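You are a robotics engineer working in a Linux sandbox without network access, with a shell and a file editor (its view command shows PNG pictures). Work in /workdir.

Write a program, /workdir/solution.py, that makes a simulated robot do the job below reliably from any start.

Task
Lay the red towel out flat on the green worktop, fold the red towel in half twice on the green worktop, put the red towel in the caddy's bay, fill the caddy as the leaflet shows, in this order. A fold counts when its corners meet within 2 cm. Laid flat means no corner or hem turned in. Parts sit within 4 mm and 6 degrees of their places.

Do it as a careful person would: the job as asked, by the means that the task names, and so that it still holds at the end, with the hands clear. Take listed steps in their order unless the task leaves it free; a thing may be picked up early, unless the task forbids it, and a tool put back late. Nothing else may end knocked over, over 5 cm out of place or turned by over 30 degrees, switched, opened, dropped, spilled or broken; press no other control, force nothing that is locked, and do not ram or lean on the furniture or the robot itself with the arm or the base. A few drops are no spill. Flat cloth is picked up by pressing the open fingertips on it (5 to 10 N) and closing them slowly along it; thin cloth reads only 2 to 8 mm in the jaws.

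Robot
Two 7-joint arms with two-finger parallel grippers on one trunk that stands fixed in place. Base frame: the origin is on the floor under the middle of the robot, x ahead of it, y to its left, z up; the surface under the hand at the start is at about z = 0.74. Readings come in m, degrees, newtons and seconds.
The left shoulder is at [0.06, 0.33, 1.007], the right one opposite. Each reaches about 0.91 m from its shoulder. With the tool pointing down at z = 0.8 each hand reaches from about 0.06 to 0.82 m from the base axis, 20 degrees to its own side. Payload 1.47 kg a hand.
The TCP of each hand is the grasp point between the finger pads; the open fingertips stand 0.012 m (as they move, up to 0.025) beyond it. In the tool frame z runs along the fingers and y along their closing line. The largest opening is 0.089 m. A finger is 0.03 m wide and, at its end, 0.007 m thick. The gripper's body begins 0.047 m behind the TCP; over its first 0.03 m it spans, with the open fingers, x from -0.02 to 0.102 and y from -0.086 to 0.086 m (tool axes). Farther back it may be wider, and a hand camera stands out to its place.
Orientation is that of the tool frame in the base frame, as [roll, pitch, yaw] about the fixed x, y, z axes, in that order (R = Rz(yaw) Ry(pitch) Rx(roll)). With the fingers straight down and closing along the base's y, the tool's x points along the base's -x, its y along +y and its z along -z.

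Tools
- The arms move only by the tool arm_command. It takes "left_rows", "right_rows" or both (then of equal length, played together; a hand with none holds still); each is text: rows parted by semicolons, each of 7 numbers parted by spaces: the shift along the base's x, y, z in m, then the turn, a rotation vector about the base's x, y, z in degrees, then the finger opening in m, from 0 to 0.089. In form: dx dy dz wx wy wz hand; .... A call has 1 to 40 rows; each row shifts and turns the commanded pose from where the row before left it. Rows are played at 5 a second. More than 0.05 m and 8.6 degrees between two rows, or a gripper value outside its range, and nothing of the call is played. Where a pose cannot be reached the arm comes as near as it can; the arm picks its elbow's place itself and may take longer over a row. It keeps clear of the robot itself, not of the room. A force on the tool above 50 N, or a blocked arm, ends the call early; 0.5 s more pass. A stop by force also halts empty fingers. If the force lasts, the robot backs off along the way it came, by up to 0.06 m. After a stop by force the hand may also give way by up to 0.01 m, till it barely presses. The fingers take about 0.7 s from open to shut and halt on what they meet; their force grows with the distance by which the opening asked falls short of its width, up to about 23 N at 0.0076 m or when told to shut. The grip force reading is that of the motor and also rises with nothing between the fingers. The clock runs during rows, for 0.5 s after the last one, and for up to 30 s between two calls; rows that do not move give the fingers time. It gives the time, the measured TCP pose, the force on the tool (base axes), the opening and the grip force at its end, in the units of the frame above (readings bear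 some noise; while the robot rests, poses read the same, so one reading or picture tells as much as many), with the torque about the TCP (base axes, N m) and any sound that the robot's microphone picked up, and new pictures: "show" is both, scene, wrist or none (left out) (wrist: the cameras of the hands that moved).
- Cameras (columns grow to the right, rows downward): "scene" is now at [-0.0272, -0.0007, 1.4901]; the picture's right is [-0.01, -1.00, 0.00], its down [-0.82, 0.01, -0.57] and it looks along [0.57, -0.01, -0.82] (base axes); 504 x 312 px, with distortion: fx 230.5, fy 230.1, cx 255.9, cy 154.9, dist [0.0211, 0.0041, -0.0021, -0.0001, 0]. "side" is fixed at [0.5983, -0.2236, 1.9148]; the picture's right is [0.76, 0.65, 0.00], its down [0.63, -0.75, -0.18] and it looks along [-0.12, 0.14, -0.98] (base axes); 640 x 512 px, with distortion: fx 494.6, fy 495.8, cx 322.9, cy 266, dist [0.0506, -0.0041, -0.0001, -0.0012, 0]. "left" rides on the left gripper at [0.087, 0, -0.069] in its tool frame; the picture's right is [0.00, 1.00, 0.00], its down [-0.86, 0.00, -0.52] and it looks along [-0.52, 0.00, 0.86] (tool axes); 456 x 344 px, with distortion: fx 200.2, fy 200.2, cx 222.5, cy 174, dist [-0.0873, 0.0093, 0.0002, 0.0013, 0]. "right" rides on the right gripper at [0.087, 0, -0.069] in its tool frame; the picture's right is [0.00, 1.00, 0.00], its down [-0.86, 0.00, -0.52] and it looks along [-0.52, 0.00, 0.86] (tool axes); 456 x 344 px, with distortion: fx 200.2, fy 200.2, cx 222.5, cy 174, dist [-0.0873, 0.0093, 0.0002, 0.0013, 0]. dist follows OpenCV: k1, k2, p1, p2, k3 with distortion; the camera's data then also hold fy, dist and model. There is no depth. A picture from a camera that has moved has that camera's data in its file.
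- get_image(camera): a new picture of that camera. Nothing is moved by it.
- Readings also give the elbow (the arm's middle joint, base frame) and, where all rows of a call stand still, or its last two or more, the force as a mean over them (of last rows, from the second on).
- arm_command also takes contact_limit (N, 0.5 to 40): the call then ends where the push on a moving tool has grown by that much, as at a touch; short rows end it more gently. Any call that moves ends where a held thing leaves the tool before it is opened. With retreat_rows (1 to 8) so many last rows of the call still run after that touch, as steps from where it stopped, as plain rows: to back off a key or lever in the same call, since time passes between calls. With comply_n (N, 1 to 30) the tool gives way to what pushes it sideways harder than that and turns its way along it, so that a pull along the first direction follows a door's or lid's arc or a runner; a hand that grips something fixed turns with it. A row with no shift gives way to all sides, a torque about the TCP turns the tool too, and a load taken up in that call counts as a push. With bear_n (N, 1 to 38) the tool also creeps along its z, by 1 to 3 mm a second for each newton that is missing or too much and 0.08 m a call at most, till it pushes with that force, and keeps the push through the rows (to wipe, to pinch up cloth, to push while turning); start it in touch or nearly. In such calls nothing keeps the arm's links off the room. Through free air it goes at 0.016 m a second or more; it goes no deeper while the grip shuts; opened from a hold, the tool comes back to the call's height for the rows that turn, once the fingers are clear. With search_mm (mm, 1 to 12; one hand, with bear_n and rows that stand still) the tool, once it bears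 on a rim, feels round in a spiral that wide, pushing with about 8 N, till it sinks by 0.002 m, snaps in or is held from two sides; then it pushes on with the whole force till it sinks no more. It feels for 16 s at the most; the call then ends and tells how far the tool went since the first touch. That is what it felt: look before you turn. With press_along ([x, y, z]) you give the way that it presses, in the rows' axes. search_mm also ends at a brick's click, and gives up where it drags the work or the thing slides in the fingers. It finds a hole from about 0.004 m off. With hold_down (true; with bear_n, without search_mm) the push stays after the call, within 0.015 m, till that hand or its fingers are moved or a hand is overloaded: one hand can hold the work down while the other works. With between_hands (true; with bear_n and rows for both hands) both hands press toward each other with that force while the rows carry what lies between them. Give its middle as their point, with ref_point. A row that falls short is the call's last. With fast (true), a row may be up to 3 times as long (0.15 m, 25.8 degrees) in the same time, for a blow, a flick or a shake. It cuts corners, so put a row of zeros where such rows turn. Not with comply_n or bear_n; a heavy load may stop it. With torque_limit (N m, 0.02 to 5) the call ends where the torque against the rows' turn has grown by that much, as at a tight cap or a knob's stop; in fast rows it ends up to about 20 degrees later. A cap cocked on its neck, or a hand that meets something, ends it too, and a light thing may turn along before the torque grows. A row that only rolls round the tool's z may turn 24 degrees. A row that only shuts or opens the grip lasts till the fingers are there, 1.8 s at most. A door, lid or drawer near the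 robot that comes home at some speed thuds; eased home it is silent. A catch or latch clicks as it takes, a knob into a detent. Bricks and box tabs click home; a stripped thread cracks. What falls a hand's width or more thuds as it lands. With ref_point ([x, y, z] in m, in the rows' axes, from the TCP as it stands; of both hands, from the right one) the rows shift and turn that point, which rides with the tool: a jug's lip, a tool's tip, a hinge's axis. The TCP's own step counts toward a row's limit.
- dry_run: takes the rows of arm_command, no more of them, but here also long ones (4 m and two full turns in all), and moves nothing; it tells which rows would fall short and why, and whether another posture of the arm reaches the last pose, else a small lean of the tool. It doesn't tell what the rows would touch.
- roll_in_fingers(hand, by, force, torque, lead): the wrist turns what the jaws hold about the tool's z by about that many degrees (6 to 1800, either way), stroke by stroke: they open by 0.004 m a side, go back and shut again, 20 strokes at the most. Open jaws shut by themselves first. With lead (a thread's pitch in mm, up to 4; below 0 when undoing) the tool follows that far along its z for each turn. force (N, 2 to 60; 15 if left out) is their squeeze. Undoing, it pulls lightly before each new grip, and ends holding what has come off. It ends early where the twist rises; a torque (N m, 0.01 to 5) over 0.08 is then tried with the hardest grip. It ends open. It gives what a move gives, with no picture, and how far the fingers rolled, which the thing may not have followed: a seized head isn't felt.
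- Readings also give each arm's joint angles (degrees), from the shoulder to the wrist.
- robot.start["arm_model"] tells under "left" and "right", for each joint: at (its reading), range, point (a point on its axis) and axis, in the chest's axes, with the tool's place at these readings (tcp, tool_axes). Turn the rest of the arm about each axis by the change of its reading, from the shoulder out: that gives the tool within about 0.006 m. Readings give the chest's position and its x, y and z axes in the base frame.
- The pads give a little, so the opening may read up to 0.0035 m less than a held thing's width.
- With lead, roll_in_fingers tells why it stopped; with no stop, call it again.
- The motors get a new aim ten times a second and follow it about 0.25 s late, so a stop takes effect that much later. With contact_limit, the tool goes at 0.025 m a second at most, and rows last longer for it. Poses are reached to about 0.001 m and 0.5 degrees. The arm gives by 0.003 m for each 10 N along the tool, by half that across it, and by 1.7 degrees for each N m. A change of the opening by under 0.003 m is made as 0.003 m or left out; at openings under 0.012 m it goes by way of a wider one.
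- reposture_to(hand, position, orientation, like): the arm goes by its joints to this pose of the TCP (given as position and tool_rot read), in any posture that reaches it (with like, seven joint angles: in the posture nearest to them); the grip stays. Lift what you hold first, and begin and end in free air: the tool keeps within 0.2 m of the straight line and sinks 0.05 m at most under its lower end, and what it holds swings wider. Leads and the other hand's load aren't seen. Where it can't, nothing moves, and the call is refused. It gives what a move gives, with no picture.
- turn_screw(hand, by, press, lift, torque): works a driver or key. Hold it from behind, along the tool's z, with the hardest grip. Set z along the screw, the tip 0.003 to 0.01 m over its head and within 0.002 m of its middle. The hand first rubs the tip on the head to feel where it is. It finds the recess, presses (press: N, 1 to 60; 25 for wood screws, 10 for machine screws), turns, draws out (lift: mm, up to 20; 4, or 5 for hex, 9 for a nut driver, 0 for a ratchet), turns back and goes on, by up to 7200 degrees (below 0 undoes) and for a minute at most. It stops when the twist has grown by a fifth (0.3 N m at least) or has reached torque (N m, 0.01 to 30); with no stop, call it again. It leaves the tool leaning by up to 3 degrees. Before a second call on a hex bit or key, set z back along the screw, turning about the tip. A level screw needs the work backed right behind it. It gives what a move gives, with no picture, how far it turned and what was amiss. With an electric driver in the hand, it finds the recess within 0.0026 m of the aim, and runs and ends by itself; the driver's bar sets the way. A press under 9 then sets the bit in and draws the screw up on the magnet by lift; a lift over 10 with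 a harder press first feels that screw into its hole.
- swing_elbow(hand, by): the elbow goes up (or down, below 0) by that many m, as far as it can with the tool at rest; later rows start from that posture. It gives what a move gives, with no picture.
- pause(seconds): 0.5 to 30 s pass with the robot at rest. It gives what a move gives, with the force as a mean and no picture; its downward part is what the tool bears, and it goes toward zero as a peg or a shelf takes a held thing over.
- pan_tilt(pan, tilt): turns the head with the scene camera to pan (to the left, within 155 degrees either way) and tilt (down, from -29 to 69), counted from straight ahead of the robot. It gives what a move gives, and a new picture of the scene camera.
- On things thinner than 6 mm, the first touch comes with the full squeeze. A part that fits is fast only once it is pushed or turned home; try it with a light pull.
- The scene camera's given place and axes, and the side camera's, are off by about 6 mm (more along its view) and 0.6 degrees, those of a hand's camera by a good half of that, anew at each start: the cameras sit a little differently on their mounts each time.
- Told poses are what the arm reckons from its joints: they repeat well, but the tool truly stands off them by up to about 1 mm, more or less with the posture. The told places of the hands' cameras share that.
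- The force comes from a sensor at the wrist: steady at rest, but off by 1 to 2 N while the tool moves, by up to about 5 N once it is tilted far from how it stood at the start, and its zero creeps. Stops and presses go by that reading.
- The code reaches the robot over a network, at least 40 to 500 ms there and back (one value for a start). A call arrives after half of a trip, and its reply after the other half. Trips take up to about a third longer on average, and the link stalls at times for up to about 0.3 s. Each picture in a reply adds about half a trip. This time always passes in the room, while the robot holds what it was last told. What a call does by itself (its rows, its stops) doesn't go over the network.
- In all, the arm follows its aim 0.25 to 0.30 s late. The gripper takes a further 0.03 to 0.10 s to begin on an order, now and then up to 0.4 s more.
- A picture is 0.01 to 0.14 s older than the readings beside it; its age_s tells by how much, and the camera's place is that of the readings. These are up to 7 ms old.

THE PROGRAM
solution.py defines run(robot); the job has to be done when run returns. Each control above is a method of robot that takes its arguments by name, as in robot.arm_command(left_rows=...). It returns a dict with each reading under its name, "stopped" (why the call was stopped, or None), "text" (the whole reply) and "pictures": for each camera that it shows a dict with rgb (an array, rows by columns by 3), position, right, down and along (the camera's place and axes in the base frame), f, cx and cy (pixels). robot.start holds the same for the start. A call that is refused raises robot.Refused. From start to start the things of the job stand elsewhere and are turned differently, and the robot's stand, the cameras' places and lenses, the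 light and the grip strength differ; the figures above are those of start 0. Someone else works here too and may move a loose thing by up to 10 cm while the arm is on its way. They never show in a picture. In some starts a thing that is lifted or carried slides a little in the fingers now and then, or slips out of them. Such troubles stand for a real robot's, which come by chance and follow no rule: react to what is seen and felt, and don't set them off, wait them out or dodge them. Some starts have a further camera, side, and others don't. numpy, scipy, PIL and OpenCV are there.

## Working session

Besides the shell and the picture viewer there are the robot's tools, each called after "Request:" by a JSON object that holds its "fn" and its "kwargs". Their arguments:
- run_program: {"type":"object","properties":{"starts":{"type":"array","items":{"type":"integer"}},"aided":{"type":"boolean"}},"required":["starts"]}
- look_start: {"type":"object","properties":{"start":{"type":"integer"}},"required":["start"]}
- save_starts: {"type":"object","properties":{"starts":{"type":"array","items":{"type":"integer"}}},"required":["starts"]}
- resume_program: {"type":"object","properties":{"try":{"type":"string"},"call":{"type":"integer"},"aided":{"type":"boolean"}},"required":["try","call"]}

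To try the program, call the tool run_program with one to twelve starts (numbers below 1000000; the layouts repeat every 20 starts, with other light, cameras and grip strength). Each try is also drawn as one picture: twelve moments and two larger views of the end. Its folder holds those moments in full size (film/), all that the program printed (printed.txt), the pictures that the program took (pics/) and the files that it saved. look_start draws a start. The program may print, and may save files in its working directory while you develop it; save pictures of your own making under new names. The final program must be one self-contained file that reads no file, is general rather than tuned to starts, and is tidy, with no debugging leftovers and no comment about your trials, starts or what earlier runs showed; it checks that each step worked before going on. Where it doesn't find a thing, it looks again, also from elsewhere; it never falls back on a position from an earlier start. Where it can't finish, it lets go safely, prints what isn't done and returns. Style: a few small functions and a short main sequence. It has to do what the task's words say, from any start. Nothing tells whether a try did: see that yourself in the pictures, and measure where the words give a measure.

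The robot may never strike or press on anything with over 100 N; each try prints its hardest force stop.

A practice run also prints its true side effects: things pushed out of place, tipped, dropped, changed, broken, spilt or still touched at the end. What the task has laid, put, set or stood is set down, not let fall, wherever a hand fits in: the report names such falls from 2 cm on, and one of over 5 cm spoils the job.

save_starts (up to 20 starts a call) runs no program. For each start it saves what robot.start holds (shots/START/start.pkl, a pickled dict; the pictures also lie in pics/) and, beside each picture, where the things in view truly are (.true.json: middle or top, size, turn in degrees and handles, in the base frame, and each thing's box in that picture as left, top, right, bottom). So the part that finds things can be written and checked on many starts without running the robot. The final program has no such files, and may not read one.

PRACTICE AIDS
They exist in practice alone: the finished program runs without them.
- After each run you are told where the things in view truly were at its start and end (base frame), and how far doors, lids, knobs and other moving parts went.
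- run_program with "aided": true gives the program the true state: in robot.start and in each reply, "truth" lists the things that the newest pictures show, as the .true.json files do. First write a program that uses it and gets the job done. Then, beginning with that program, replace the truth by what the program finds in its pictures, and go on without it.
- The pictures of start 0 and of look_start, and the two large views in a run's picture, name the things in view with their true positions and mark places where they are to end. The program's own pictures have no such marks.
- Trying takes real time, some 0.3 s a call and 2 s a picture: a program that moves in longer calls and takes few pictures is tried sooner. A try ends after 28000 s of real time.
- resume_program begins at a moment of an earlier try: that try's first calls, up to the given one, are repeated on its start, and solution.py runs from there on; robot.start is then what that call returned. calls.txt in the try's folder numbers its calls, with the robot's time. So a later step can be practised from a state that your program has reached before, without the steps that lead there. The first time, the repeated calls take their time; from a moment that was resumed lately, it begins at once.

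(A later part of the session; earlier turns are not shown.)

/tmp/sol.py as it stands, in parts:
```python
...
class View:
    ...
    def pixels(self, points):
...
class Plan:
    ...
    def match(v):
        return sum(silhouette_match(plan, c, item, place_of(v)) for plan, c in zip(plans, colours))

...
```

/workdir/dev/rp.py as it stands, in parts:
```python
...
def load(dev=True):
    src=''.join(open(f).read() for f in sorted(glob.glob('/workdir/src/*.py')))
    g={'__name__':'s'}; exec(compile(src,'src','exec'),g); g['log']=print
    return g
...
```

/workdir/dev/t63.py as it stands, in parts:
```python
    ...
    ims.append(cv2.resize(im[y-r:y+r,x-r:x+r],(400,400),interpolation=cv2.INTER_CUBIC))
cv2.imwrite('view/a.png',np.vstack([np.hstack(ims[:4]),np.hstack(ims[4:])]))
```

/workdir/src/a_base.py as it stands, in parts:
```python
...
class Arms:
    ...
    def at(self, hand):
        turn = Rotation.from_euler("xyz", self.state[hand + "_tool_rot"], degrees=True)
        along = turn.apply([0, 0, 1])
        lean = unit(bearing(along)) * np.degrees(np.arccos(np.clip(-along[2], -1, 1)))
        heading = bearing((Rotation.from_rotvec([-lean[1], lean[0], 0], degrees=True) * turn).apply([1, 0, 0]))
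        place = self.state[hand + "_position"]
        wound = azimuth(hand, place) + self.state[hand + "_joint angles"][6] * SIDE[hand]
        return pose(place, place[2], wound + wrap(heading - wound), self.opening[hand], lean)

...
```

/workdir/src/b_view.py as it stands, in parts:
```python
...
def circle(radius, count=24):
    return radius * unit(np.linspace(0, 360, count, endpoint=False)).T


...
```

```bash
cd /workdir; sed -n '/^stack/,/^stowed/p' runs/075_start227/log.txt | cut -c1-170 | head -50; echo ....; sed -n '/^stack/,/^stowed/p' runs/075_start226/log.txt | cut -c1-170 | head -70; cat dev/zs.py; cat dev/mk.sh
```

```text
stack [154.802 224.685]
#117 t=249.9 (4.4) R [0.379 0.16  0.831] [90  0  0] F[-0.4, 0.0, 0.7] w0.0768 j[ 43  32  16  98 -11  52 -26] 
#118 look right [[418, 179, 743], [414, 177, 741], [414, 175, 744], [407, 178, 744]] 0.27
drift [-3.435 -4.056] 0.97
#119 t=251.2 (1.3) R [0.378 0.158 0.771] [90  0  0] F[0.0, 0.5, 0.7] w0.0768 j[ 44  37  15 100 -13  44 -25] 
#120 t=254.5 (3.3) R [0.415 0.165 0.769] [90  0  1] F[-5.1, 0.2, 18.2] w0.0112 j[ 42  41  15  94 -13  46 -28] 
pinched [0.0112]
#121 snap [[428, 184, 741], [430, 181, 741], [419, 180, 746], [418, 181, 748]] shut
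#122 t=255.9 (1.4) R [0.416 0.158 0.786] [90  0  0] F[0.1, 0.3, 0.0] w0.0109 j[ 41  39  15  94 -12  48 -29] 
#123 t=258.0 (2.1) R [0.414 0.164 0.869] [90  0  1] F[0.3, 0.1, -0.1] w0.0109 j[ 41  32  17  90 -11  58 -29] 
#124 look right [[419, 186, 833], [420, 186, 827], [418, 180, 845], [417, 181, 848]] 0.16
left behind 0.26
#125 snap [[419, 186, 833], [420, 186, 827], [418, 180, 845], [417, 181, 848]] raised
#126 t=263.4 (5.4) R [ 0.24  -0.226  1.027] [-1  3  0] F[0.1, 0.4, -0.4] w0.0029 j[ 11 -61  13 150  10  87  18] 
#127 snap [[360, -88, 741], [354, -83, 741], [255, -226, 1007], [257, -115, 807]] hanging
#128 t=269.3 (5.9) R [ 0.418 -0.256  0.778] [-1  8  0] F[0.2, -0.1, 1.0] w0.0029 j[-15   1  26 157  -6  15  18] 
#129 snap [[361, -88, 741], [353, -83, 741], [434, -257, 759], [261, -154, 777]] in bay
#130 t=272.5 (3.2) R [ 0.419 -0.223  0.771] [-1  8  0] F[0.0, -0.1, 0.1] w0.0685 j[-11   4  26 155 -15  14  30] 
#131 snap [[361, -88, 741], [353, -83, 741], [451, -263, 747], [254, -152, 772]] opened
#132 t=273.7 (1.2) R [ 0.419 -0.223  0.831] [-1  8  0] F[0.1, 0.0, 0.2] w0.0685 j[-10  -9  28 154   4  27  16] 
#133 t=276.0 (2.3) R [ 0.313 -0.207  0.985] [ 0 12  0] F[0.2, -0.5, 0.2] w0.0888 j[  4 -54  22 156  15  64  14] 
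#134 look right [[361, -88, 741], [353, -83, 741], [451, -263, 747], [254, -152, 772]] 0.31
bay 6071 1225
stowed
....
stack [152.373 222.239]
T edge 0.279 -90.4 [377.997  93.016] [340.992  53.125] 85
#143 snap [[451, 172, 746], [445, 177, 744], [450, 177, 743], [447, 176, 741]] edge
#144 t=324.7 (3.1) R [0.379 0.094 0.811] [0 0 0] F[0.1, -0.1, 1.0] w0.0755 j[ 43  24  10 114  -6  43  58] 
#145 t=326.0 (1.3) R [0.378 0.092 0.764] [-1  0  0] F[0.6, 0.0, 0.7] w0.0755 j[ 44  29  10 115  -7  37  59] 
#146 t=329.9 (3.9) R [0.343 0.056 0.76 ] [92  0  0] F[1.1, 0.6, 5.2] w0.0762 j[ 25  25  28 126 -22  33 -23] 
#147 t=331.1 (1.2) R [0.34  0.053 0.817] [93  0  0] F[0.1, 0.0, 0.1] w0.0755 j[ 21  16  33 127 -14  40 -29] 
#148 t=333.2 (2.1) R [ 0.362 -0.027  0.915] [90  0 20] F[0.6, 0.0, 0.6] w0.0888 j[ 16 -12  24 142  32  41 -74] 
#149 look right [[263, 125, 745], [258, 119, 742], [258, 125, 737], [260, 122, 735]] 0.26
T edge 0.277 1.0 [342.493  54.441] [338.992  53.125] 85
#150 snap [[263, 125, 745], [258, 119, 742], [258, 125, 737], [260, 122, 735]] edge
#151 t=336.7 reposture right [53.6, -0.5, 19.7, 134.0, -48.6, 46.7, 17.8] None
#152 t=338.4 (1.7) R [0.233 0.08  0.805] [90 35  0] F[0.3, -0.5, 1.0] w0.0496 j[ 58  13  22 136 -63  45  41] 
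#153 t=340.2 (1.8) R [0.274 0.079 0.75 ] [90 35  0] F[0.3, -0.4, 0.4] w0.0496 j[ 56  23  17 132 -75  41  47] 
#154 snap [[263, 125, 745], [258, 119, 742], [258, 125, 737], [260, 122, 735]] under
#155 t=342.5 (2.3) R [0.264 0.079 0.768] [90 35  0] F[1.6, -0.8, 4.9] w0.0044 j[ 56  20  18 134 -73  42  45] 
pinched [0.0044]
#156 snap [[265, 125, 765], [264, 120, 767], [262, 125, 765], [262, 122, 759]] shut
#157 t=348.9 (6.4) R [ 0.555 -0.194  1.025] [91 35  0] F[0.2, -0.5, 0.5] w0.0044 j[ 31 -14 -13 134 -27  28 -53] 
#158 snap [[560, -148, 1024], [557, -153, 1025], [556, -149, 1023], [554, -151, 1017]] hanging
#159 t=354.4 (5.5) R [ 0.372 -0.196  0.778] [90 25  0] F[1.1, -0.2, 3.1] w0.0044 j[  15   -2    0  159 -104    6   28] 
#160 snap [[374, -150, 777], [373, -155, 778], [370, -150, 775], [369, -153, 770]] in bay
#161 t=356.1 (1.7) R [ 0.371 -0.195  0.777] [90 25  0] F[0.1, -0.3, 0.4] w0.0196 j[  16   -2    0  159 -104    6   28] 
#162 t=358.9 (2.8) R [ 0.372 -0.195  0.88 ] [90 25  0] F[0.2, -0.4, 0.6] w0.0196 j[ 36 -31 -14 168 -42  25 -31] 
#163 snap [[357, -150, 753], [353, -155, 750], [353, -151, 749], [355, -152, 747]] opened
#164 t=363.0 (4.1) R [ 0.399 -0.211  0.985] [ 0 20  0] F[0.0, -0.1, 0.2] w0.0888 j[ 24 -37  -1 153 -12  46  30] 
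#165 look right [[357, -150, 753], [353, -155, 750], [353, -151, 749], [355, -152, 747]] 0.26
bay 6250 0
stowed
import re
TRY,START=map(int,re.findall(r'(\d+)_start(\d+)',os.getcwd())[0])
def SNAP(arms,tag=''):
    r=arms.robot.get_image(camera='scene'); arms.n+=1
    cv2.imwrite(f'h{arms.n:03d}.png',r['pictures']['scene']['rgb'][...,::-1])
    for t in r.get('truth') or []:
        if t['name']=='red towel': arms.things['red towel']=t; log(f'#{arms.n} snap',np.round(np.array(t['own_corners'])*1000).astype(int).tolist(),tag)
# mk.sh main.py : dev build;  mk.sh : final build
cd /workdir
if [ -n "$1" ]; then cat src/[a-y]_*.py $1 > solution.py; else cat src/[a-z]_*.py | grep -v '#DEV' > solution.py; fi
python3 -m py_compile solution.py && wc -l solution.py
```

```bash
cd /workdir; cat > dev/t64.py <<'E'
# collect in-bay pictures with truth
import sys,re,glob,pickle,itertools,numpy as np
out=[]
for d in sorted(glob.glob('runs/0[5-7]*_start*')):
    try: L=open(d+'/log.txt').read().split('\n')
    except: continue
    idx=[i for i,l in enumerate(L) if l.startswith('bay ')]
    st=[i for i,l in enumerate(L) if l.startswith('stack ')]
    if not idx or not st: continue
    i=idx[0]; m=re.match(r'#(\d+) look right (\[\[.*?\]\])',L[i-1])
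    s=[k for k in st if k<i]
    if not m or not s: continue
    m0=re.match(r'#(\d+) look right (\[\[.*?\]\])',L[s[0]-1])
    if not m0: continue
    mx=lambda m:max(np.linalg.norm(a-b) for a,b in itertools.combinations(np.array(eval(m[2])),2))
    p=[k for k in range(s[0],i) if L[k].startswith('pinched')]
    if not p: continue
    ws=[]
    for l in L[p[-1]-1:i]:
        w=re.search(r' w(0\.\d+) j',l)
        if w and float(w[1])<0.0185: ws.append(round(float(w[1])*1e4))
    edge=any(l.startswith('T edge') for l in L[s[0]:i])
    out.append(dict(d=d,n=int(m[1]),n0=int(m0[1]),mx=mx(m),mx0=mx(m0),ws=ws,edge=edge,bay=L[i]))
    if int(d[5:8])>=60: print(d[5:],'E' if edge else 'P',round(mx(m0)),'->',round(mx(m)),'BAD' if mx(m)>20 else '   ',ws,L[i])
pickle.dump(out,open('dev/bay.pkl','wb')); print(len(out))
E
python3 dev/t64.py
```

```text
064_start162 P 21 -> 29 BAD [66, 62, 62, 55, 55] bay 6130 0
064_start165 P 9 -> 60 BAD [111, 111, 111, 105, 105] bay 5893 0
064_start166 P 13 -> 13     [117, 112, 112, 103, 103] bay 6423 0
064_start167 P 13 -> 16     [99, 84, 84, 68, 68] bay 6021 0
064_start168 P 17 -> 12     [81, 76, 76, 73, 73, 73] bay 5657 0
064_start169 P 15 -> 14     [112, 108, 108, 108, 108] bay 6277 0
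064_start170 P 16 -> 20     [92, 89, 89, 78, 78] bay 5670 0
064_start171 P 18 -> 25 BAD [104, 97, 97, 71, 71] bay 6304 0
064_start172 P 8 -> 9     [77, 72, 72, 72, 67] bay 5649 0
065_start173 P 23 -> 24 BAD [108, 104, 104, 100, 100] bay 6294 0
065_start174 P 9 -> 13     [112, 107, 107, 107, 105, 105] bay 5853 0
065_start175 P 10 -> 239 BAD [112, 109, 109, 95, 27] bay 6537 2108
065_start176 P 9 -> 11     [112, 109, 109, 99, 99] bay 5970 0
065_start177 P 6 -> 10     [108, 101, 101, 83, 83] bay 5346 0
065_start179 P 10 -> 36 BAD [112, 108, 108, 99, 103] bay 6061 0
065_start181 P 9 -> 13     [107, 105, 105, 75, 75] bay 5631 0
065_start182 P 12 -> 13     [112, 112, 112, 100, 100] bay 6411 0
065_start183 P 12 -> 13     [68, 68, 68, 65, 65] bay 5907 0
065_start184 P 5 -> 9     [112, 104, 104, 97, 97] bay 6315 0
065_start185 P 10 -> 17     [121, 117, 117, 113, 113] bay 6193 0
066_start186 P 12 -> 16     [127, 120, 120, 77, 84] bay 4434 0
066_start187 P 10 -> 34 BAD [84, 84, 84, 80, 80] bay 5515 0
066_start188 P 12 -> 34 BAD [88, 84, 84, 79, 79, 79] bay 5652 0
066_start189 P 12 -> 16     [121, 112, 112, 103, 103] bay 5505 0
066_start190 P 16 -> 31 BAD [88, 85, 85, 81, 81] bay 5508 0
066_start191 P 39 -> 105 BAD [50, 43, 43, 40, 40, 40] bay 4818 0
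066_start192 P 46 -> 46 BAD [65, 44, 44, 40, 40] bay 6170 0
066_start193 P 7 -> 12     [84, 80, 80, 80, 80, 80] bay 5358 0
066_start194 P 7 -> 14     [132, 96, 96, 77, 77, 77] bay 6151 0
066_start195 P 9 -> 12     [128, 121, 121, 97, 97] bay 5643 0
066_start196 P 18 -> 28 BAD [121, 113, 113, 105, 105] bay 6260 0
066_start197 P 10 -> 12     [136, 124, 124, 99, 99] bay 5804 0
073_start201 E 10 -> 9     [46, 46, 46] bay 6367 0
073_start202 E 13 -> 9     [44, 44, 44] bay 6359 0
073_start203 E 9 -> 5     [64, 56, 56] bay 6348 0
073_start208 E 14 -> 11     [43, 43, 43] bay 6334 0
073_start210 E 13 -> 11     [50, 43, 43] bay 6372 0
073_start211 E 14 -> 11     [43, 43, 43] bay 6338 0
073_start213 E 28 -> 22 BAD [63, 53, 56] bay 6197 0
073_start214 E 9 -> 7     [137, 137, 137] bay 6305 0
073_start215 E 8 -> 6     [43, 43, 43] bay 6374 0
073_start218 E 9 -> 9     [84, 71, 76] bay 6509 0
074_start213 E 13 -> 12     [49, 46, 46] bay 6471 0
075_start223 E 10 -> 7     [45, 45, 45] bay 6419 0
075_start224 P 8 -> 14     [112, 109, 109, 99, 99] bay 5426 0
075_start226 E 8 -> 7     [44, 44, 44] bay 6250 0
075_start227 P 11 -> 227 BAD [112, 109, 109, 29, 29] bay 6071 1225
075_start228 E 8 -> 5     [43, 43, 43] bay 6212 0
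075_start229 P 13 -> 14     [115, 112, 112, 109, 109] bay 6175 0
075_start231 E 11 -> 9     [147, 145, 145] bay 6129 0
075_start232 E 13 -> 10     [46, 46, 46] bay 6381 0
075_start234 E 18 -> 16     [52, 44, 44] bay 6387 0
075_start235 E 8 -> 7     [44, 44, 44] bay 6334 0
075_start238 E 8 -> 5     [43, 43, 43] bay 6232 0
075_start239 E 11 -> 7     [64, 52, 44] bay 6369 0
114
```

```bash
cd /workdir; cat > dev/t65.py <<'E'
import sys,pickle,re; sys.path.insert(0,'dev'); from rp import *
g=load(); g['log']=lambda *a:None
B=[b for b in pickle.load(open('dev/bay.pkl','rb')) if int(b['d'][5:8])>=64 and not b['edge']]
B.sort(key=lambda b:-b['mx'])
ims=[]
for b in B:
    p=pickle.load(open(f"{b['d']}/p{b['n']:03d}.pkl",'rb'))
    v=g['View'](p['pic'],p['shift'],p['width'])
    t=p['truth']['red towel']; m=np.array(t['middle'][:2])
    pl=g['Plan'](v,m-0.15,m+0.15,0.752,0.001)
    im=np.ascontiguousarray(np.uint8(np.clip(pl.rgb if hasattr(pl,'rgb') else 255*np.dstack([np.nan_to_num(pl.red)]*3),0,255))[::-1,::-1,::-1])
    for c in t['own_corners']:
        r,cc=299-(c[0]-m[0]+0.15)*1000,299-(c[1]-m[1]+0.15)*1000
        cv2.circle(im,(int(cc),int(r)),2,(255,255,0),-1)
    cv2.putText(im,f"{b['d'][14:]} {b['mx0']:.0f}>{b['mx']:.0f}",(3,14),0,0.5,(0,255,255),1); ims.append(im[:300,20:280])
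while len(ims)%7: ims.append(ims[0]*0)
cv2.imwrite('view/a.png',np.vstack([np.hstack(ims[i:i+7]) for i in range(0,len(ims),7)]))
E
sed -n '/^class Plan/,/^def /p' src/b_view.py; python3 dev/t65.py
```

```text
class Plan:
    """A view redrawn as a map of a level plane; what the camera does not see is NaN."""

    def __init__(self, view, low, high, z=TABLE, step=0.001):
        self.low, self.z, self.step, self.eye = np.array(low), z, step, view.eye
        self.xy = grid(low, high, step)
        rows, columns = view.pixels(np.dstack([self.xy, np.full(self.xy.shape[:2], z)])).astype(np.float32)
        tones = cv2.remap(view.tones, columns, rows, cv2.INTER_LINEAR)
        self.seen = cv2.remap(view.clear, columns, rows, cv2.INTER_NEAREST) > 0
        tones[~self.seen] = np.nan
        self.red, self.blue, self.light = np.moveaxis(tones, -1, 0)

    def cells(self, xy):
        return (np.asarray(xy) - self.low) / self.step

    def sample(self, layer, xy):
        return ndimage.map_coordinates(layer, np.moveaxis(self.cells(xy), -1, 0), order=1, cval=np.nan, output=float)

    def shadow(self, points):
        """Where points in space are seen on the plane."""
        return self.eye[:2] + (points[:, :2] - self.eye[:2]) * (self.eye[2] - self.z) / (self.eye[2] - points[:, 2:])


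def grid(low, high, step):Traceback (most recent call last):
  File "/workdir/dev/t65.py", line 9, in <module>
    t=p['truth']['red towel']; m=np.array(t['middle'][:2])
                                          ~^^^^^^^^^^
KeyError: 'middle'
```

View /workdir/view/a.png

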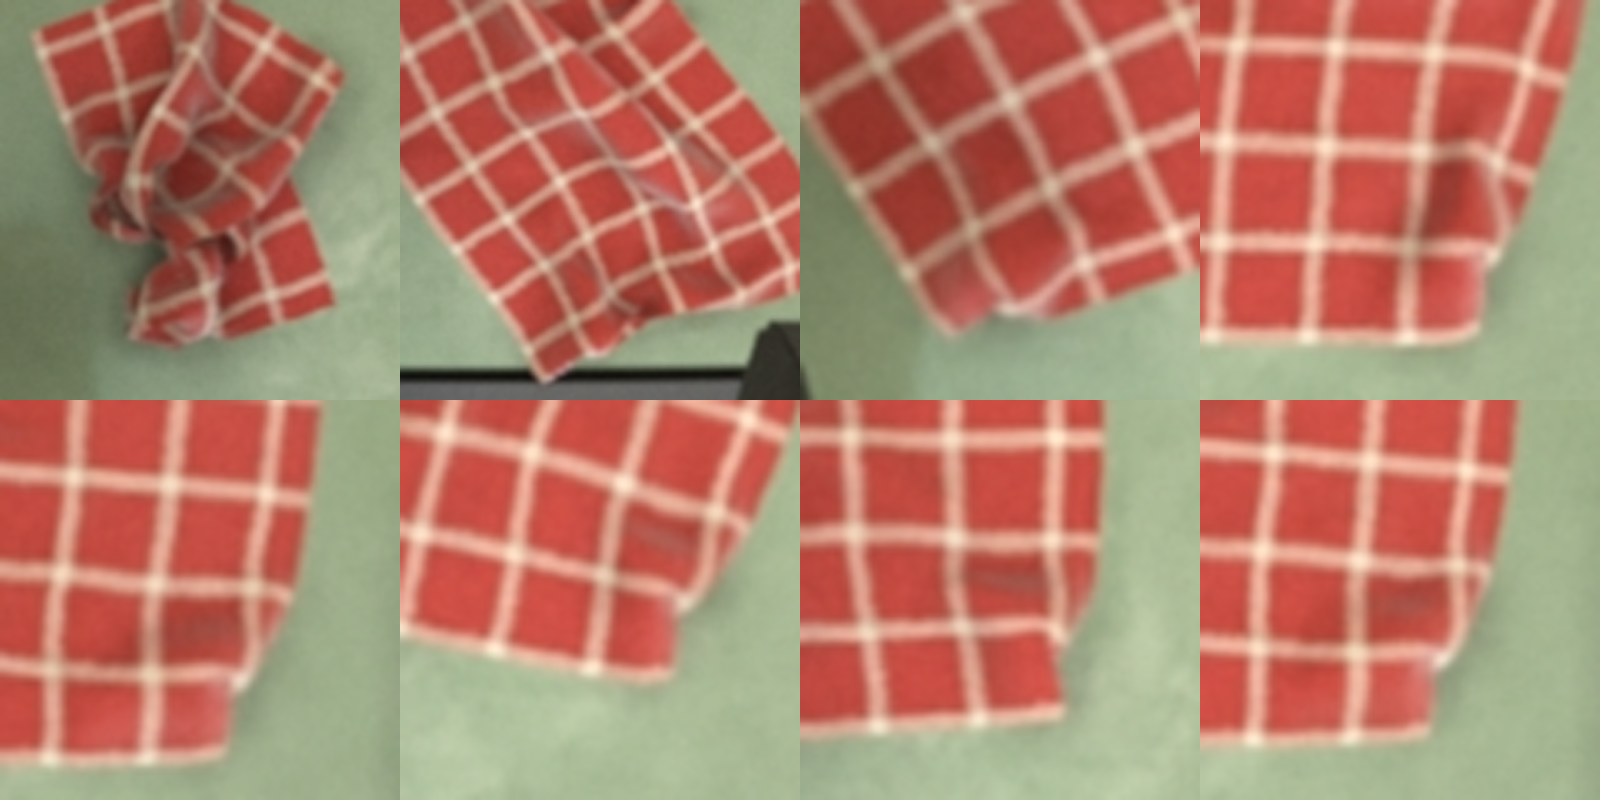

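```bash
cd /workdir; cat > dev/t65.py <<'E'
import sys,pickle,re; sys.path.insert(0,'dev'); from rp import *
g=load(); g['log']=lambda *a:None
B=[b for b in pickle.load(open('dev/bay.pkl','rb')) if int(b['d'][5:8])>=64 and not b['edge']]
B.sort(key=lambda b:-b['mx'])
ims=[]
for b in B:
    p=pickle.load(open(f"{b['d']}/p{b['n']:03d}.pkl",'rb'))
    v=g['View'](p['pic'],p['shift'],p['width'])
    t=p['truth']['red towel']; m=np.array([v_ for k,v_ in t.items() if 'mid' in k or 'cent' in k or k=='position'][0][:2])
    xy=g['grid'](m-0.15,m+0.15,0.001)
    rows,cols=v.pixels(np.dstack([xy,np.full(xy.shape[:2],0.752)])).astype(np.float32)
    im=np.ascontiguousarray(cv2.remap(p['pic']['rgb'],cols,rows,cv2.INTER_CUBIC)[::-1,::-1,::-1])
    for c in t['own_corners']:
        r,cc=299-(c[0]-m[0]+0.15)*1000,299-(c[1]-m[1]+0.15)*1000
        cv2.circle(im,(int(cc),int(r)),2,(255,255,0),-1)
    im=im[:300,20:280].copy()
    cv2.putText(im,f"{b['d'][14:]} {b['mx0']:.0f}>{b['mx']:.0f}",(3,14),0,0.5,(0,255,255),1); ims.append(im)
while len(ims)%7: ims.append(ims[0]*0)
cv2.imwrite('view/a.png',np.vstack([np.hstack(ims[i:i+7]) for i in range(0,len(ims),7)]))
print(t.keys())
E
python3 dev/t65.py
```

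```text
dict_keys(['name', 'centre', 'corners', 'top_z', 'own_corners', 'lies_open'])
```

View /workdir/view/a.png

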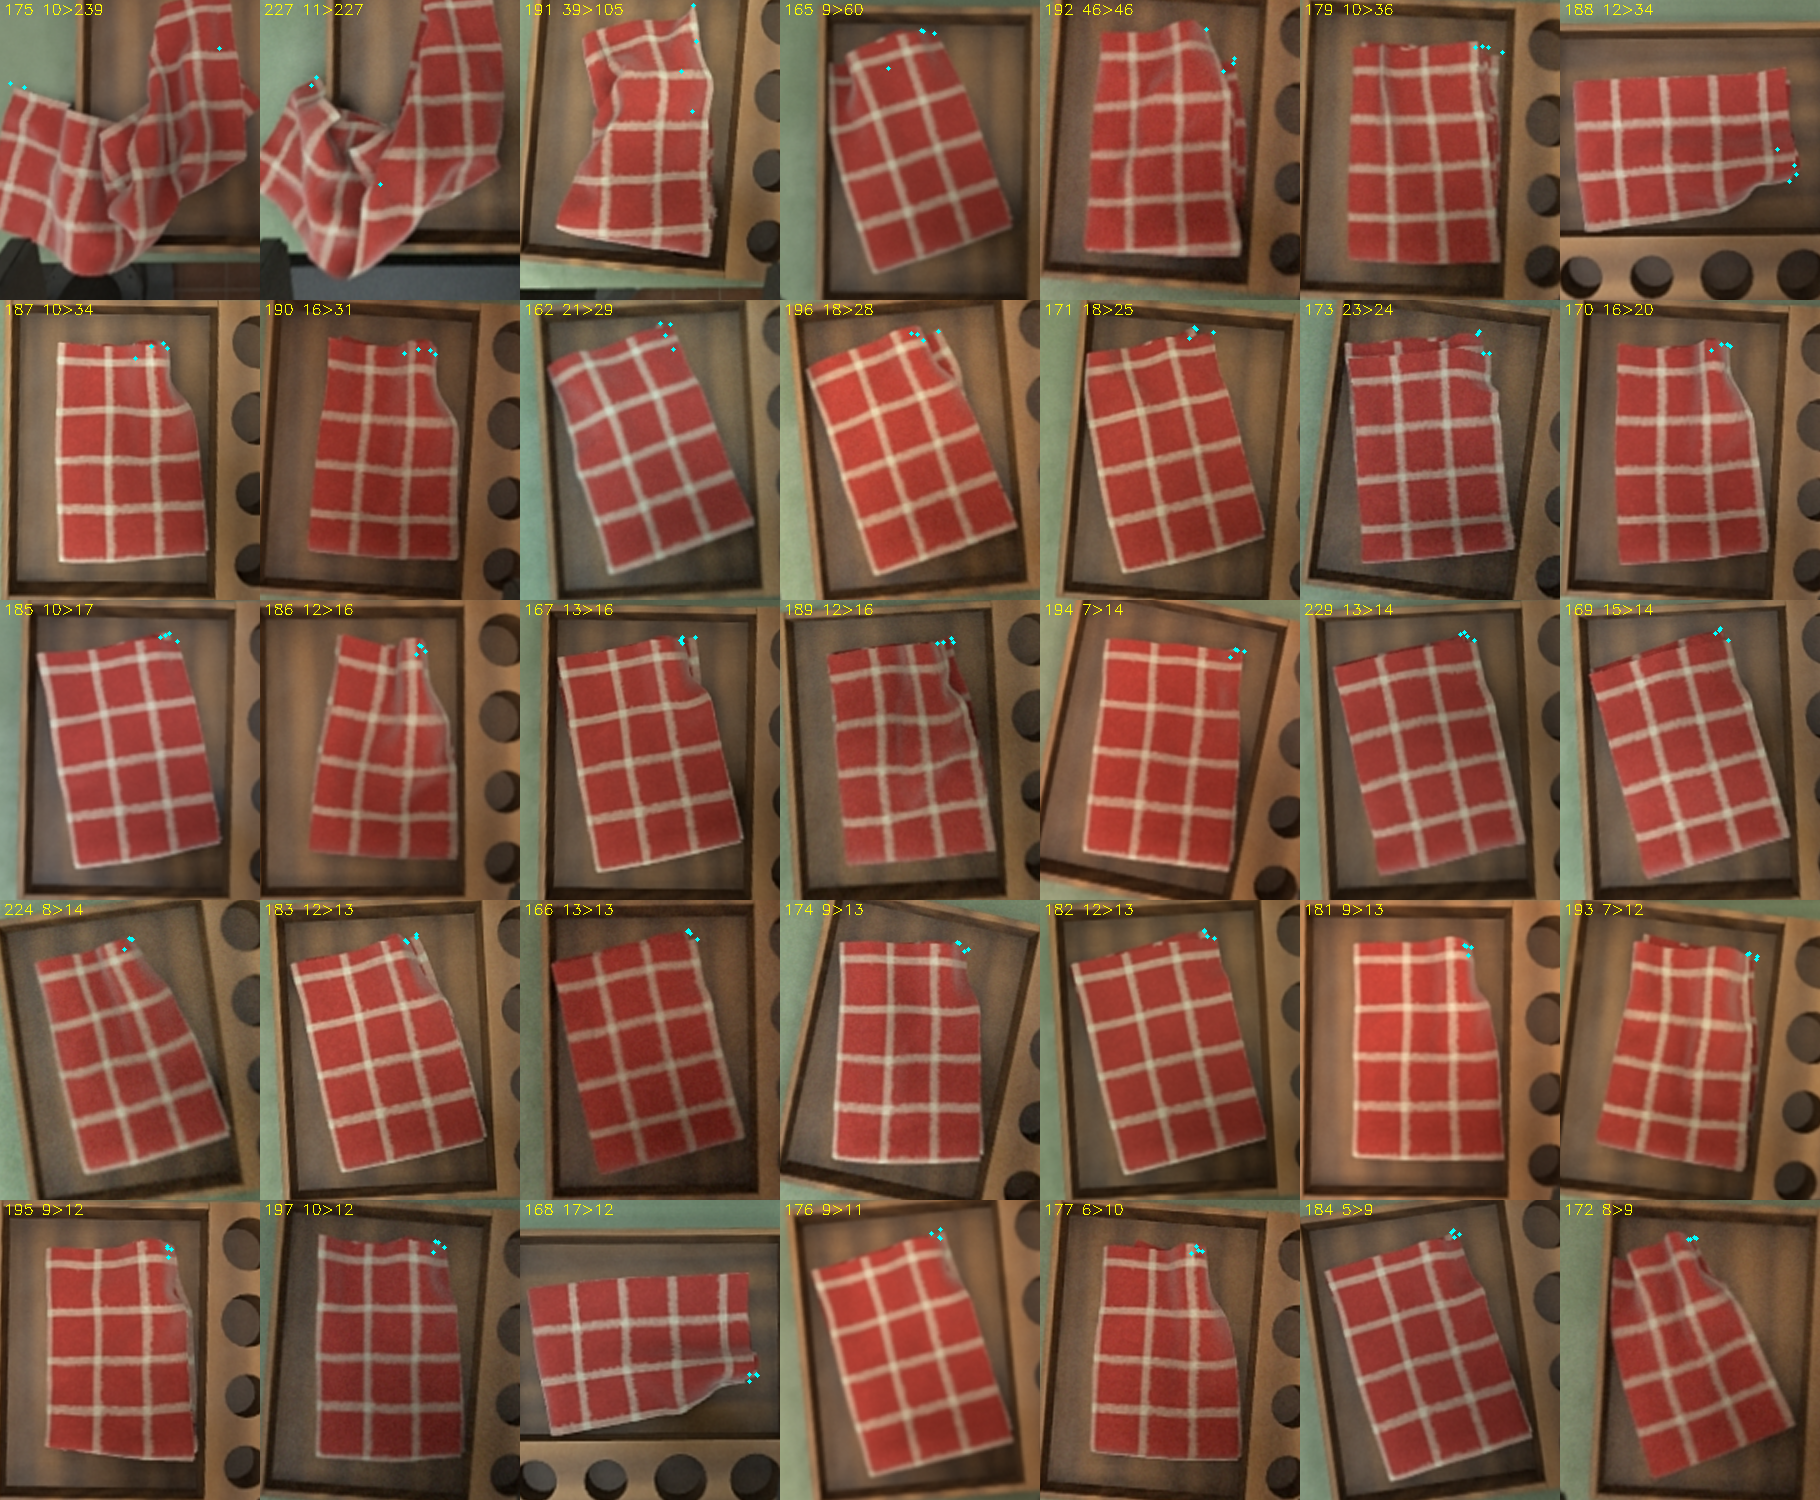

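```bash
cd /workdir; ls -lt dev/*.py | head -40 | awk '{print $8,$9,$5}' | tr '\n' ';'; echo; for f in dev/x*.py; do echo "== $f"; grep -h -A1 '^def ' $f | grep -v '^--' | cut -c1-170; done | head -120; grep -h '^variant' runs/0[5-7]*/log.txt | sort | uniq -c | sort -rn | head -40; cat src/c_room.py | head -30
```

```text
15:01 dev/t65.py 1134;15:01 dev/t64.py 1255;14:59 dev/t63.py 432;14:58 dev/t62.py 777;14:58 dev/rp.py 1089;14:20 dev/t61.py 2150;14:19 dev/e_scene_075.py 5716;14:19 dev/h_fill_075.py 9590;13:13 dev/x12.py 1192;13:13 dev/g_towel_073.py 25561;12:56 dev/r5.py 1753;12:56 dev/r5m.py 1037;12:56 dev/r5h.py 716;12:52 dev/t60.py 798;12:12 dev/g_towel_068.py 22183;12:08 dev/t53.py 946;11:57 dev/t52.py 778;11:53 dev/mp.py 554;11:52 dev/t51.py 729;11:52 dev/t50.py 501;11:22 dev/final_a.py 69779;11:22 dev/g_towel_066.py 22208;11:02 dev/r4.py 1508;11:02 dev/r4m.py 649;11:02 dev/r4h.py 859;10:39 dev/m9.py 218;10:39 dev/t41.py 1807;10:39 dev/g_towel_065.py 22284;10:15 dev/t43.py 389;10:13 dev/t42.py 1677;10:11 dev/t40.py 1880;09:49 dev/g_towel_063_withredo.py 25516;09:28 dev/t39.py 1925;09:03 dev/g_towel_056.py 25635;08:37 dev/t37.py 1272;08:37 dev/g_towel_055.py 25516;08:35 dev/t38.py 2269;08:13 dev/g_towel_054.py 25154;08:09 dev/t36.py 1504;08:08 dev/t34.py 1335;
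== dev/x1.py
def run(robot):
    A=Arms(robot); L,R=LEFT,RIGHT
== dev/x10.py
def SNAP(arms,tag=''):
    r=arms.robot.get_image(camera='scene'); arms.n+=1
def post(arms,scene,st,what):
    h,loc=st.frame(0); lo=np.percentile(loc,8,axis=0); hi=np.percentile(loc,92,axis=0)
def run(robot):
    arms=Arms(robot); k=sorted(ORDER).index(START)
== dev/x11.py
def corners(arms): return np.array(arms.things['red towel']['own_corners'])
def SNAP(arms,tag=''):
    r=arms.robot.get_image(camera='scene'); arms.n+=1
def pinch_ridge(arms, cloth, grips, widest, force=7):
    for hand, grip in grips.items():
def fold1(arms, scene, flat, w=0.058):
    ends = flat.halving_line(90, (0.016, 0.016), 0)
def fold2(arms, scene, strip, e=0.055, w=0.059, leans=(45,), force=7):
    ends = strip.halving_line(0, (0.016, 0.016), 0)
def run(robot):
    arms=Arms(robot); k=sorted(ORDER).index(START)
== dev/x12.py
def SNAP(arms,tag=''):
    r=arms.robot.get_image(camera='scene'); arms.n+=1
def run(robot):
    arms, scene = Arms(robot), None
== dev/x2.py
def run(robot):
    arms=Arms(robot)
== dev/x3.py
def run(robot):
    arms=Arms(robot)
== dev/x4.py
def HANG(arms):
    r=arms.robot.get_image(camera='scene'); arms.n+=1
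def start_no():
    import re
def run(robot):
    global ACROSS
== dev/x5.py
def HANG(arms):
    r=arms.robot.get_image(camera='scene'); arms.n+=1
def run(robot):
    arms=Arms(robot)
== dev/x6.py
def HANG(arms):
    r=arms.robot.get_image(camera='scene'); arms.n+=1
def run(robot):
    arms=Arms(robot)
== dev/x7.py
def dry(arms,paths):
    rows={}
def run(robot):
    import re
== dev/x8.py
def SNAP(arms):
    if not getattr(arms,'trace',0): return
def run(robot):
    arms=Arms(robot)
== dev/x9.py
def SNAP(arms): pass
def stroke(arms,scene,hand,points,headings,opening=0):
    best=None
def drag2(arms,strokes,step=0.018):
    for hand,ps in strokes.items(): travel(arms,hand,changed(ps[0],z=0.81),0.85)
def look(arms,scene):
    return look_at_towel(arms,scene,LEFT,work_corner(scene)+[0.18,0.27],0.5)
def run(robot):
    arms=Arms(robot); picky=START>=40
      8 variant B
      7 variant 25
      6 variant D
      6 variant 0.012
      6 variant 0.0
      5 variant E
      5 variant 0
      3 variant 0.03 0.003
      3 variant 0.03 0.0
      3 variant 0.02 0.014
      3 variant 0.02 0.006
      3 variant 0.018 0.003
      3 variant 0.018 0.0
      3 variant 0.005 0.017
      3 variant 0.005 0.009
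      2 variant 6 0.075 0.092
      2 variant 6 0.062 0.092
      2 variant 3 0.075 0.092
      2 variant 3 0.062 0.092
      2 variant 0.089 5 15
      2 variant 0.089 10 15
      2 variant 0.075 5 15
      2 variant 0.075 10 15
      2 variant 0.045 25 20
      2 variant 0.045 0 20
      2 variant 0.025 25 20
      2 variant 0.025 0 20
      1 variant 6 0.075 0.06
      1 variant 6 0.062 0.06
      1 variant 3 0.075 0.06
      1 variant 3 0.062 0.06
      1 variant 0.089 5 5
      1 variant 0.089 10 5
      1 variant 0.075 5 5
      1 variant 0.075 10 5
      1 variant 0.045 25 14
      1 variant 0.045 0 14
      1 variant 0.025 25 14
      1 variant 0.025 0 14


# ---------------------------------------------------------------- worktop and caddy

Room = namedtuple("Room", "front right left leaflet_foot leaflet_left")
LEAFLET_WIDTH = 0.45
RIM, HOLE_FLOOR = TABLE + 0.034, TABLE + 0.006
CADDY_HALF = np.array([0.137, 0.142])
RACK_EDGE = 0.062
BAY, BAY_HALF = np.array([-0.034, 0.0]), np.array([0.096, 0.135])
HOLES = np.array([[0.0992, 0.1037], [0.0992, 0.0327], [0.0992, -0.0374], [0.0992, -0.1037]])
HOLE_RADII = (0.0242, 0.0242, 0.0195, 0.0195)


def find_room(views):
    """The worktop's front and ends and the leaflet's foot, from the green in views of both halves."""
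    plans = [Plan(view, (0.1, -0.95), (1.0, 0.95), step=0.004) for view in views]
    green = np.any([ndimage.gaussian_filter(np.nan_to_num(abs(p.red) + abs(p.blue), nan=1), 1) < 0.14 for p in plans], axis=0)
    green = np.any(blobs(ndimage.binary_opening(green, iterations=2), 400) or [green], axis=0)
    x, y = plans[0].xy[:, 0, 0], plans[0].xy[0, :, 1]
    across = green.sum(0) > 25
    if across.sum() < 150:
        raise Failed("the worktop was not found")
    right, left = y[across][[0, -1]]
    front, backs = np.percentile(x[green.argmax(0)][across], 10), x[-1 - green[::-1].argmax(0)]
    before_leaflet = across & (abs(y - right - 0.38) < 0.19) & (abs(backs - front - 0.35) < 0.06)
    if not before_leaflet.any():
        raise Failed("the leaflet was not found")
    foot = np.percentile(backs[before_leaflet], 75)
    beside_leaflet = green[abs(x - foot - 0.04) < 0.012].any(0) & (y > right + 0.35)
```

```bash
cd /workdir; python3 - <<'E'
import glob,re,pickle,collections
B=pickle.load(open('dev/bay.pkl','rb'))
by=collections.defaultdict(list)
for b in B: by[b['d'][5:8]].append(f"{b['mx0']:.0f}>{b['mx']:.0f}")
seen=set()
for r in sorted({d[5:8] for d in glob.glob('runs/0*_start*')}):
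    d=sorted(glob.glob(f'runs/{r}_start*'))
    try: s=open(d[0]+'/solution.py').read()
    except: continue
    docs=re.findall(r'def (\w*(?:stow|pinch_stack|bay|scoop|lift|stack)\w*)\(.*\n    """(.*?)"""',s)
    new=[x for x in docs if x not in seen]; seen|=set(docs)
    if new or by[r]: print(r,len(d),' '.join(by[r])); [print('     ',*x) for x in new]
E
```

```text
021 12 
      stow Take the stack by the end with its corners and draw it into the bay, in over the caddy's rim.
039 1 
      scooping The pose whose lower fingertip ends at this place, pointing along a heading.
048 12 
      stow Take the stack by its closed end and draw it into the bay, in over the caddy's rim.
050 12 14>33 15>32 19>10 20>23 13>11 18>16 19>20 22>26 37>22 17>17
      look_at_stack The outline of the twice folded towel, which is only this small if its layers cover each other.
      take_stack Pinch all four layers at the end with the corners, whose finger stays where it is, and raise that end.
      lay_in_bay Draw the held stack in over the caddy's rim, set its end down and open the fingers away from the corners.
      towel_in_bay The points of the red patch that lies most in the bay, if there is one, and which of them are in the bay.
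      stow Put the folded towel that lies round a spot in the caddy's bay.
051 12 22>37 9>71 48>91 44>64 72>304 10>7 19>18 23>20 18>27 16>62 13>62 11>17
      take_from_bay Lift the towel out of the bay by a spot and lay it on the free worktop.
052 12 43>71
      lay_in_bay Draw the held stack in over the caddy's rim, set its end down with the corners spread outward and wipe it flat.
053 12 15>13
054 12 39>38 17>13 26>29 16>14 43>31 20>39 19>12 16>25 21>298 22>13 12>17 23>21
055 12 17>19 14>100 9>19 31>35 27>20 12>22 11>16 13>16 11>18 18>21 11>24 8>13
056 12 8>30 25>25 12>93 19>52 7>23 15>18 12>10 26>305 21>15 22>23 16>35
064 12 21>29 9>60 13>13 13>16 17>12 15>14 16>20 18>25 8>9
      take_stack Pinch up the stack's end against a finger that stands by its corners, so that these are clamped too, and raise it.
      lay_in_bay Draw the held stack in over the caddy's rim, set its end down and wipe it flat.
065 12 23>24 9>13 10>239 9>11 6>10 10>36 9>13 12>13 12>13 5>9 10>17
066 12 12>16 10>34 12>34 12>16 16>31 39>105 46>46 7>12 7>14 9>12 18>28 10>12
072 1 
      over_bay The pose for the fingertips over the bay, counted along its length, away from the robot, and to the left of that.
      stow_from_edge Take the stack's open end at the worktop's edge and lay it in the bay, from the far end toward the robot.
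      pinch_stack Pinch up the stack's end against a finger that stands by its corners, so that these are clamped too, and raise it.
      stow_by_pinch Pinch up the stack's open end, lay it in the bay from the near end on, and wipe the ridge flat.
073 12 10>9 13>9 9>5 14>11 13>11 14>11 28>22 9>7 8>6 9>9
074 1 13>12
075 12 10>7 8>14 8>7 11>227 8>5 13>14 11>9 13>10 18>16 8>7 8>5 11>7
```

```bash
cd /workdir; grep -n '^def ' dev/g_towel_063_withredo.py | tr '\n' ' '; echo; sed -n '/^def shake/,/^def [a-r,t-z]/p;/^def unfold/,/^def /p;/^def take_from_bay/,$p' dev/g_towel_063_withredo.py | head -110; for r in 057 058 059 060 061 062 063; do for d in runs/${r}_*; do echo $d $(grep -c '^draw' $d/log.txt) $(grep -c '^shake\|^unfold' $d/log.txt) $(grep -c '^laid' $d/log.txt) $(grep '^flat' $d/log.txt | tail -1) $(head -c 100 $d/printed.txt); done; done
```

```text
10:def work_corner(scene): 15:def stand_aside(arms, scene): 20:def slide_fingers(arms, hands, openings, force, one_sided): 30:def pinch(arms, grips, force=7, one_sided=False): 37:def smooth_out(arms, hands, wide, force=3.5, one_sided=False): 44:def stroke(arms, scene, points, headings): 57:def drag(arms, poses): 65:def has_cloth(arms, hand): 69:def over_tips(p): 74:def holding(hand, xy, z, heading, lean=0): 79:def carry(arms, paths, step=0.035, rest=0): 84:def look_at_towel(arms, scene, hand, spot, height): 94:def survey_towel(arms, scene): 103:def let_everything_go(arms, scene): 120:def flaw(tip): 125:def tug(arms, scene, cloth, goal, inward): 138:def pull_end(arms, scene, cloth, end, goal): 146:def bring_in(arms, scene, cloth): 158:def scrape(arms, scene, cloth, place): 168:def square_up(arms, scene, cloth): 182:def lay_flat(arms, scene): 208:def fingertips(p): 212:def tipped(point, heading, opening=0, lean=(0, 0)):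 218:def backed(p, by): 222:def on_line(middle, z, heading, span): 228:def pinch_ridge(arms, cloth, grips): 247:def fold_lengthwise(arms, scene, flat): 262:def hand_over(arms): 277:def take_end(arms, corner): 296:def draw_strip(arms, scene): 307:def fold_over(arms, corner, heading, margins): 332:def fold_twice(arms, scene, flat): 344:def look_at_stack(arms, scene, spot): 354:def raise_end(arms, corner, heading): 369:def take_stack(arms, scene, spot): 386:def lay_in_bay(arms, scene): 402:def towel_in_bay(arms, scene): 413:def stow(arms, scene, spot): 426:def pinch_top_layer(arms, grips): 437:def turn_over(arms, spots, heading, way, radius): 450:def take_from_bay(arms, scene, spot): 460:def unfold(arms, scene): 482:def put_towel_away(arms, scene): 
def take_from_bay(arms, scene, spot):
    """Lift the towel out of the bay by a spot and lay it on the free worktop."""
    grip = in_reach(RIGHT, pose(spot, TOUCH + 0.02, 0, 0.07), 0)
    travel(arms, RIGHT, changed(grip, (0, 0, 0.05)), 0.95)
    pinch(arms, {RIGHT: grip})
    way = ((0.15, 0.1), 1.1), ((0.15, 0.12), 0.95), ((0.15, 0.25), TOUCH + 0.02)
    arms.move({RIGHT: [holding(RIGHT, spot, 1.1, 0)] + [holding(RIGHT, work_corner(scene) + xy, z, 0) for xy, z in way]}, 0.03)
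    arms.move({RIGHT: [changed(arms.at(RIGHT), opening=0.07)]}, rest=2)


def unfold(arms, scene):
def unfold(arms, scene):
    """Take the towel out of the bay, and turn its folds open one by one."""
    """Take the towel out of the bay, and turn its folds open one by one."""
    points, inside = towel_in_bay(arms, scene)
    points, inside = towel_in_bay(arms, scene)
    if inside.any():
    if inside.any():
        take_from_bay(arms, scene, points[inside][length(points[inside] - points[inside].mean(0)).argmin()])
        take_from_bay(arms, scene, points[inside][length(points[inside] - points[inside].mean(0)).argmin()])
    for _ in range(4):
    for _ in range(4):
        stand_aside(arms, scene)
        stand_aside(arms, scene)
        cloth = survey_towel(arms, scene)
        cloth = survey_towel(arms, scene)
        size = np.ptp(cloth.frame(cloth.lengthwise())[1], axis=0)
        size = np.ptp(cloth.frame(cloth.lengthwise())[1], axis=0)
        log('unfold', round(cloth.area / TOWEL_LENGTH / TOWEL_WIDTH, 2), size)  #DEV
        log('unfold', round(cloth.area / TOWEL_LENGTH / TOWEL_WIDTH, 2), size)  #DEV
        if cloth.area > 0.7 * TOWEL_LENGTH * TOWEL_WIDTH:
        if cloth.area > 0.7 * TOWEL_LENGTH * TOWEL_WIDTH:
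            return
            return
        if size[0] < 0.8 * TOWEL_LENGTH:
        if size[0] < 0.8 * TOWEL_LENGTH:
            cloth = pull_end(arms, scene, cloth, 1, work_corner(scene) + [0.17, 0.45])
            cloth = pull_end(arms, scene, cloth, 1, work_corner(scene) + [0.17, 0.45])
            turn_over(arms, {LEFT: cloth.sides(90)[0][1].mean(0) - [0.02, 0.03]}, -90, -90, 0.2)
            turn_over(arms, {LEFT: cloth.sides(90)[0][1].mean(0) - [0.02, 0.03]}, -90, -90, 0.2)
        else:
        else:
            cloth = bring_in(arms, scene, cloth)
            cloth = bring_in(arms, scene, cloth)
            hem = cloth.sides(0)[0][1]
            hem = cloth.sides(0)[0][1]
            spots = {hand: hem[abs(hem[:, 1] - cloth.middle[1] - 0.15 * side).argmin()] - [0.04, 0] for hand, side in SIDE.items()}
            spots = {hand: hem[abs(hem[:, 1] - cloth.middle[1] - 0.15 * side).argmin()] - [0.04, 0] for hand, side in SIDE.items()}
            turn_over(arms, spots, 0, 180, min(0.125, (spots[LEFT][0] - work_corner(scene)[0] + 0.01) / 2))
            turn_over(arms, spots, 0, 180, min(0.125, (spots[LEFT][0] - work_corner(scene)[0] + 0.01) / 2))




def put_towel_away(arms, scene):
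def put_towel_away(arms, scene):
    """Lay the towel flat, fold it twice and stow it, from the beginning again if a step does not work out."""
    for attempt in range(4):
        try:
            if attempt:
                scene = scene._replace(caddy=locate_caddy(arms, scene.room))
                unfold(arms, scene)
            flat = lay_flat(arms, scene)
            return stow(arms, scene, fold_twice(arms, scene, flat))
        except Failed as failure:
            print(f"Attempt {attempt + 1} with the towel ended: {failure}.")
            log('FAILED', failure); SNAP(arms, 'failed')  #DEV
            let_everything_go(arms, scene)
    raise Failed("the towel did not work out")
runs/057_start147 0 0 0
runs/058_start147 0 0 0
runs/059_start147 0 0 0
runs/060_start147 0 0 0
runs/061_start147 0 0 0
runs/062_start147 0 0 0
runs/063_start147 0 0 0
```

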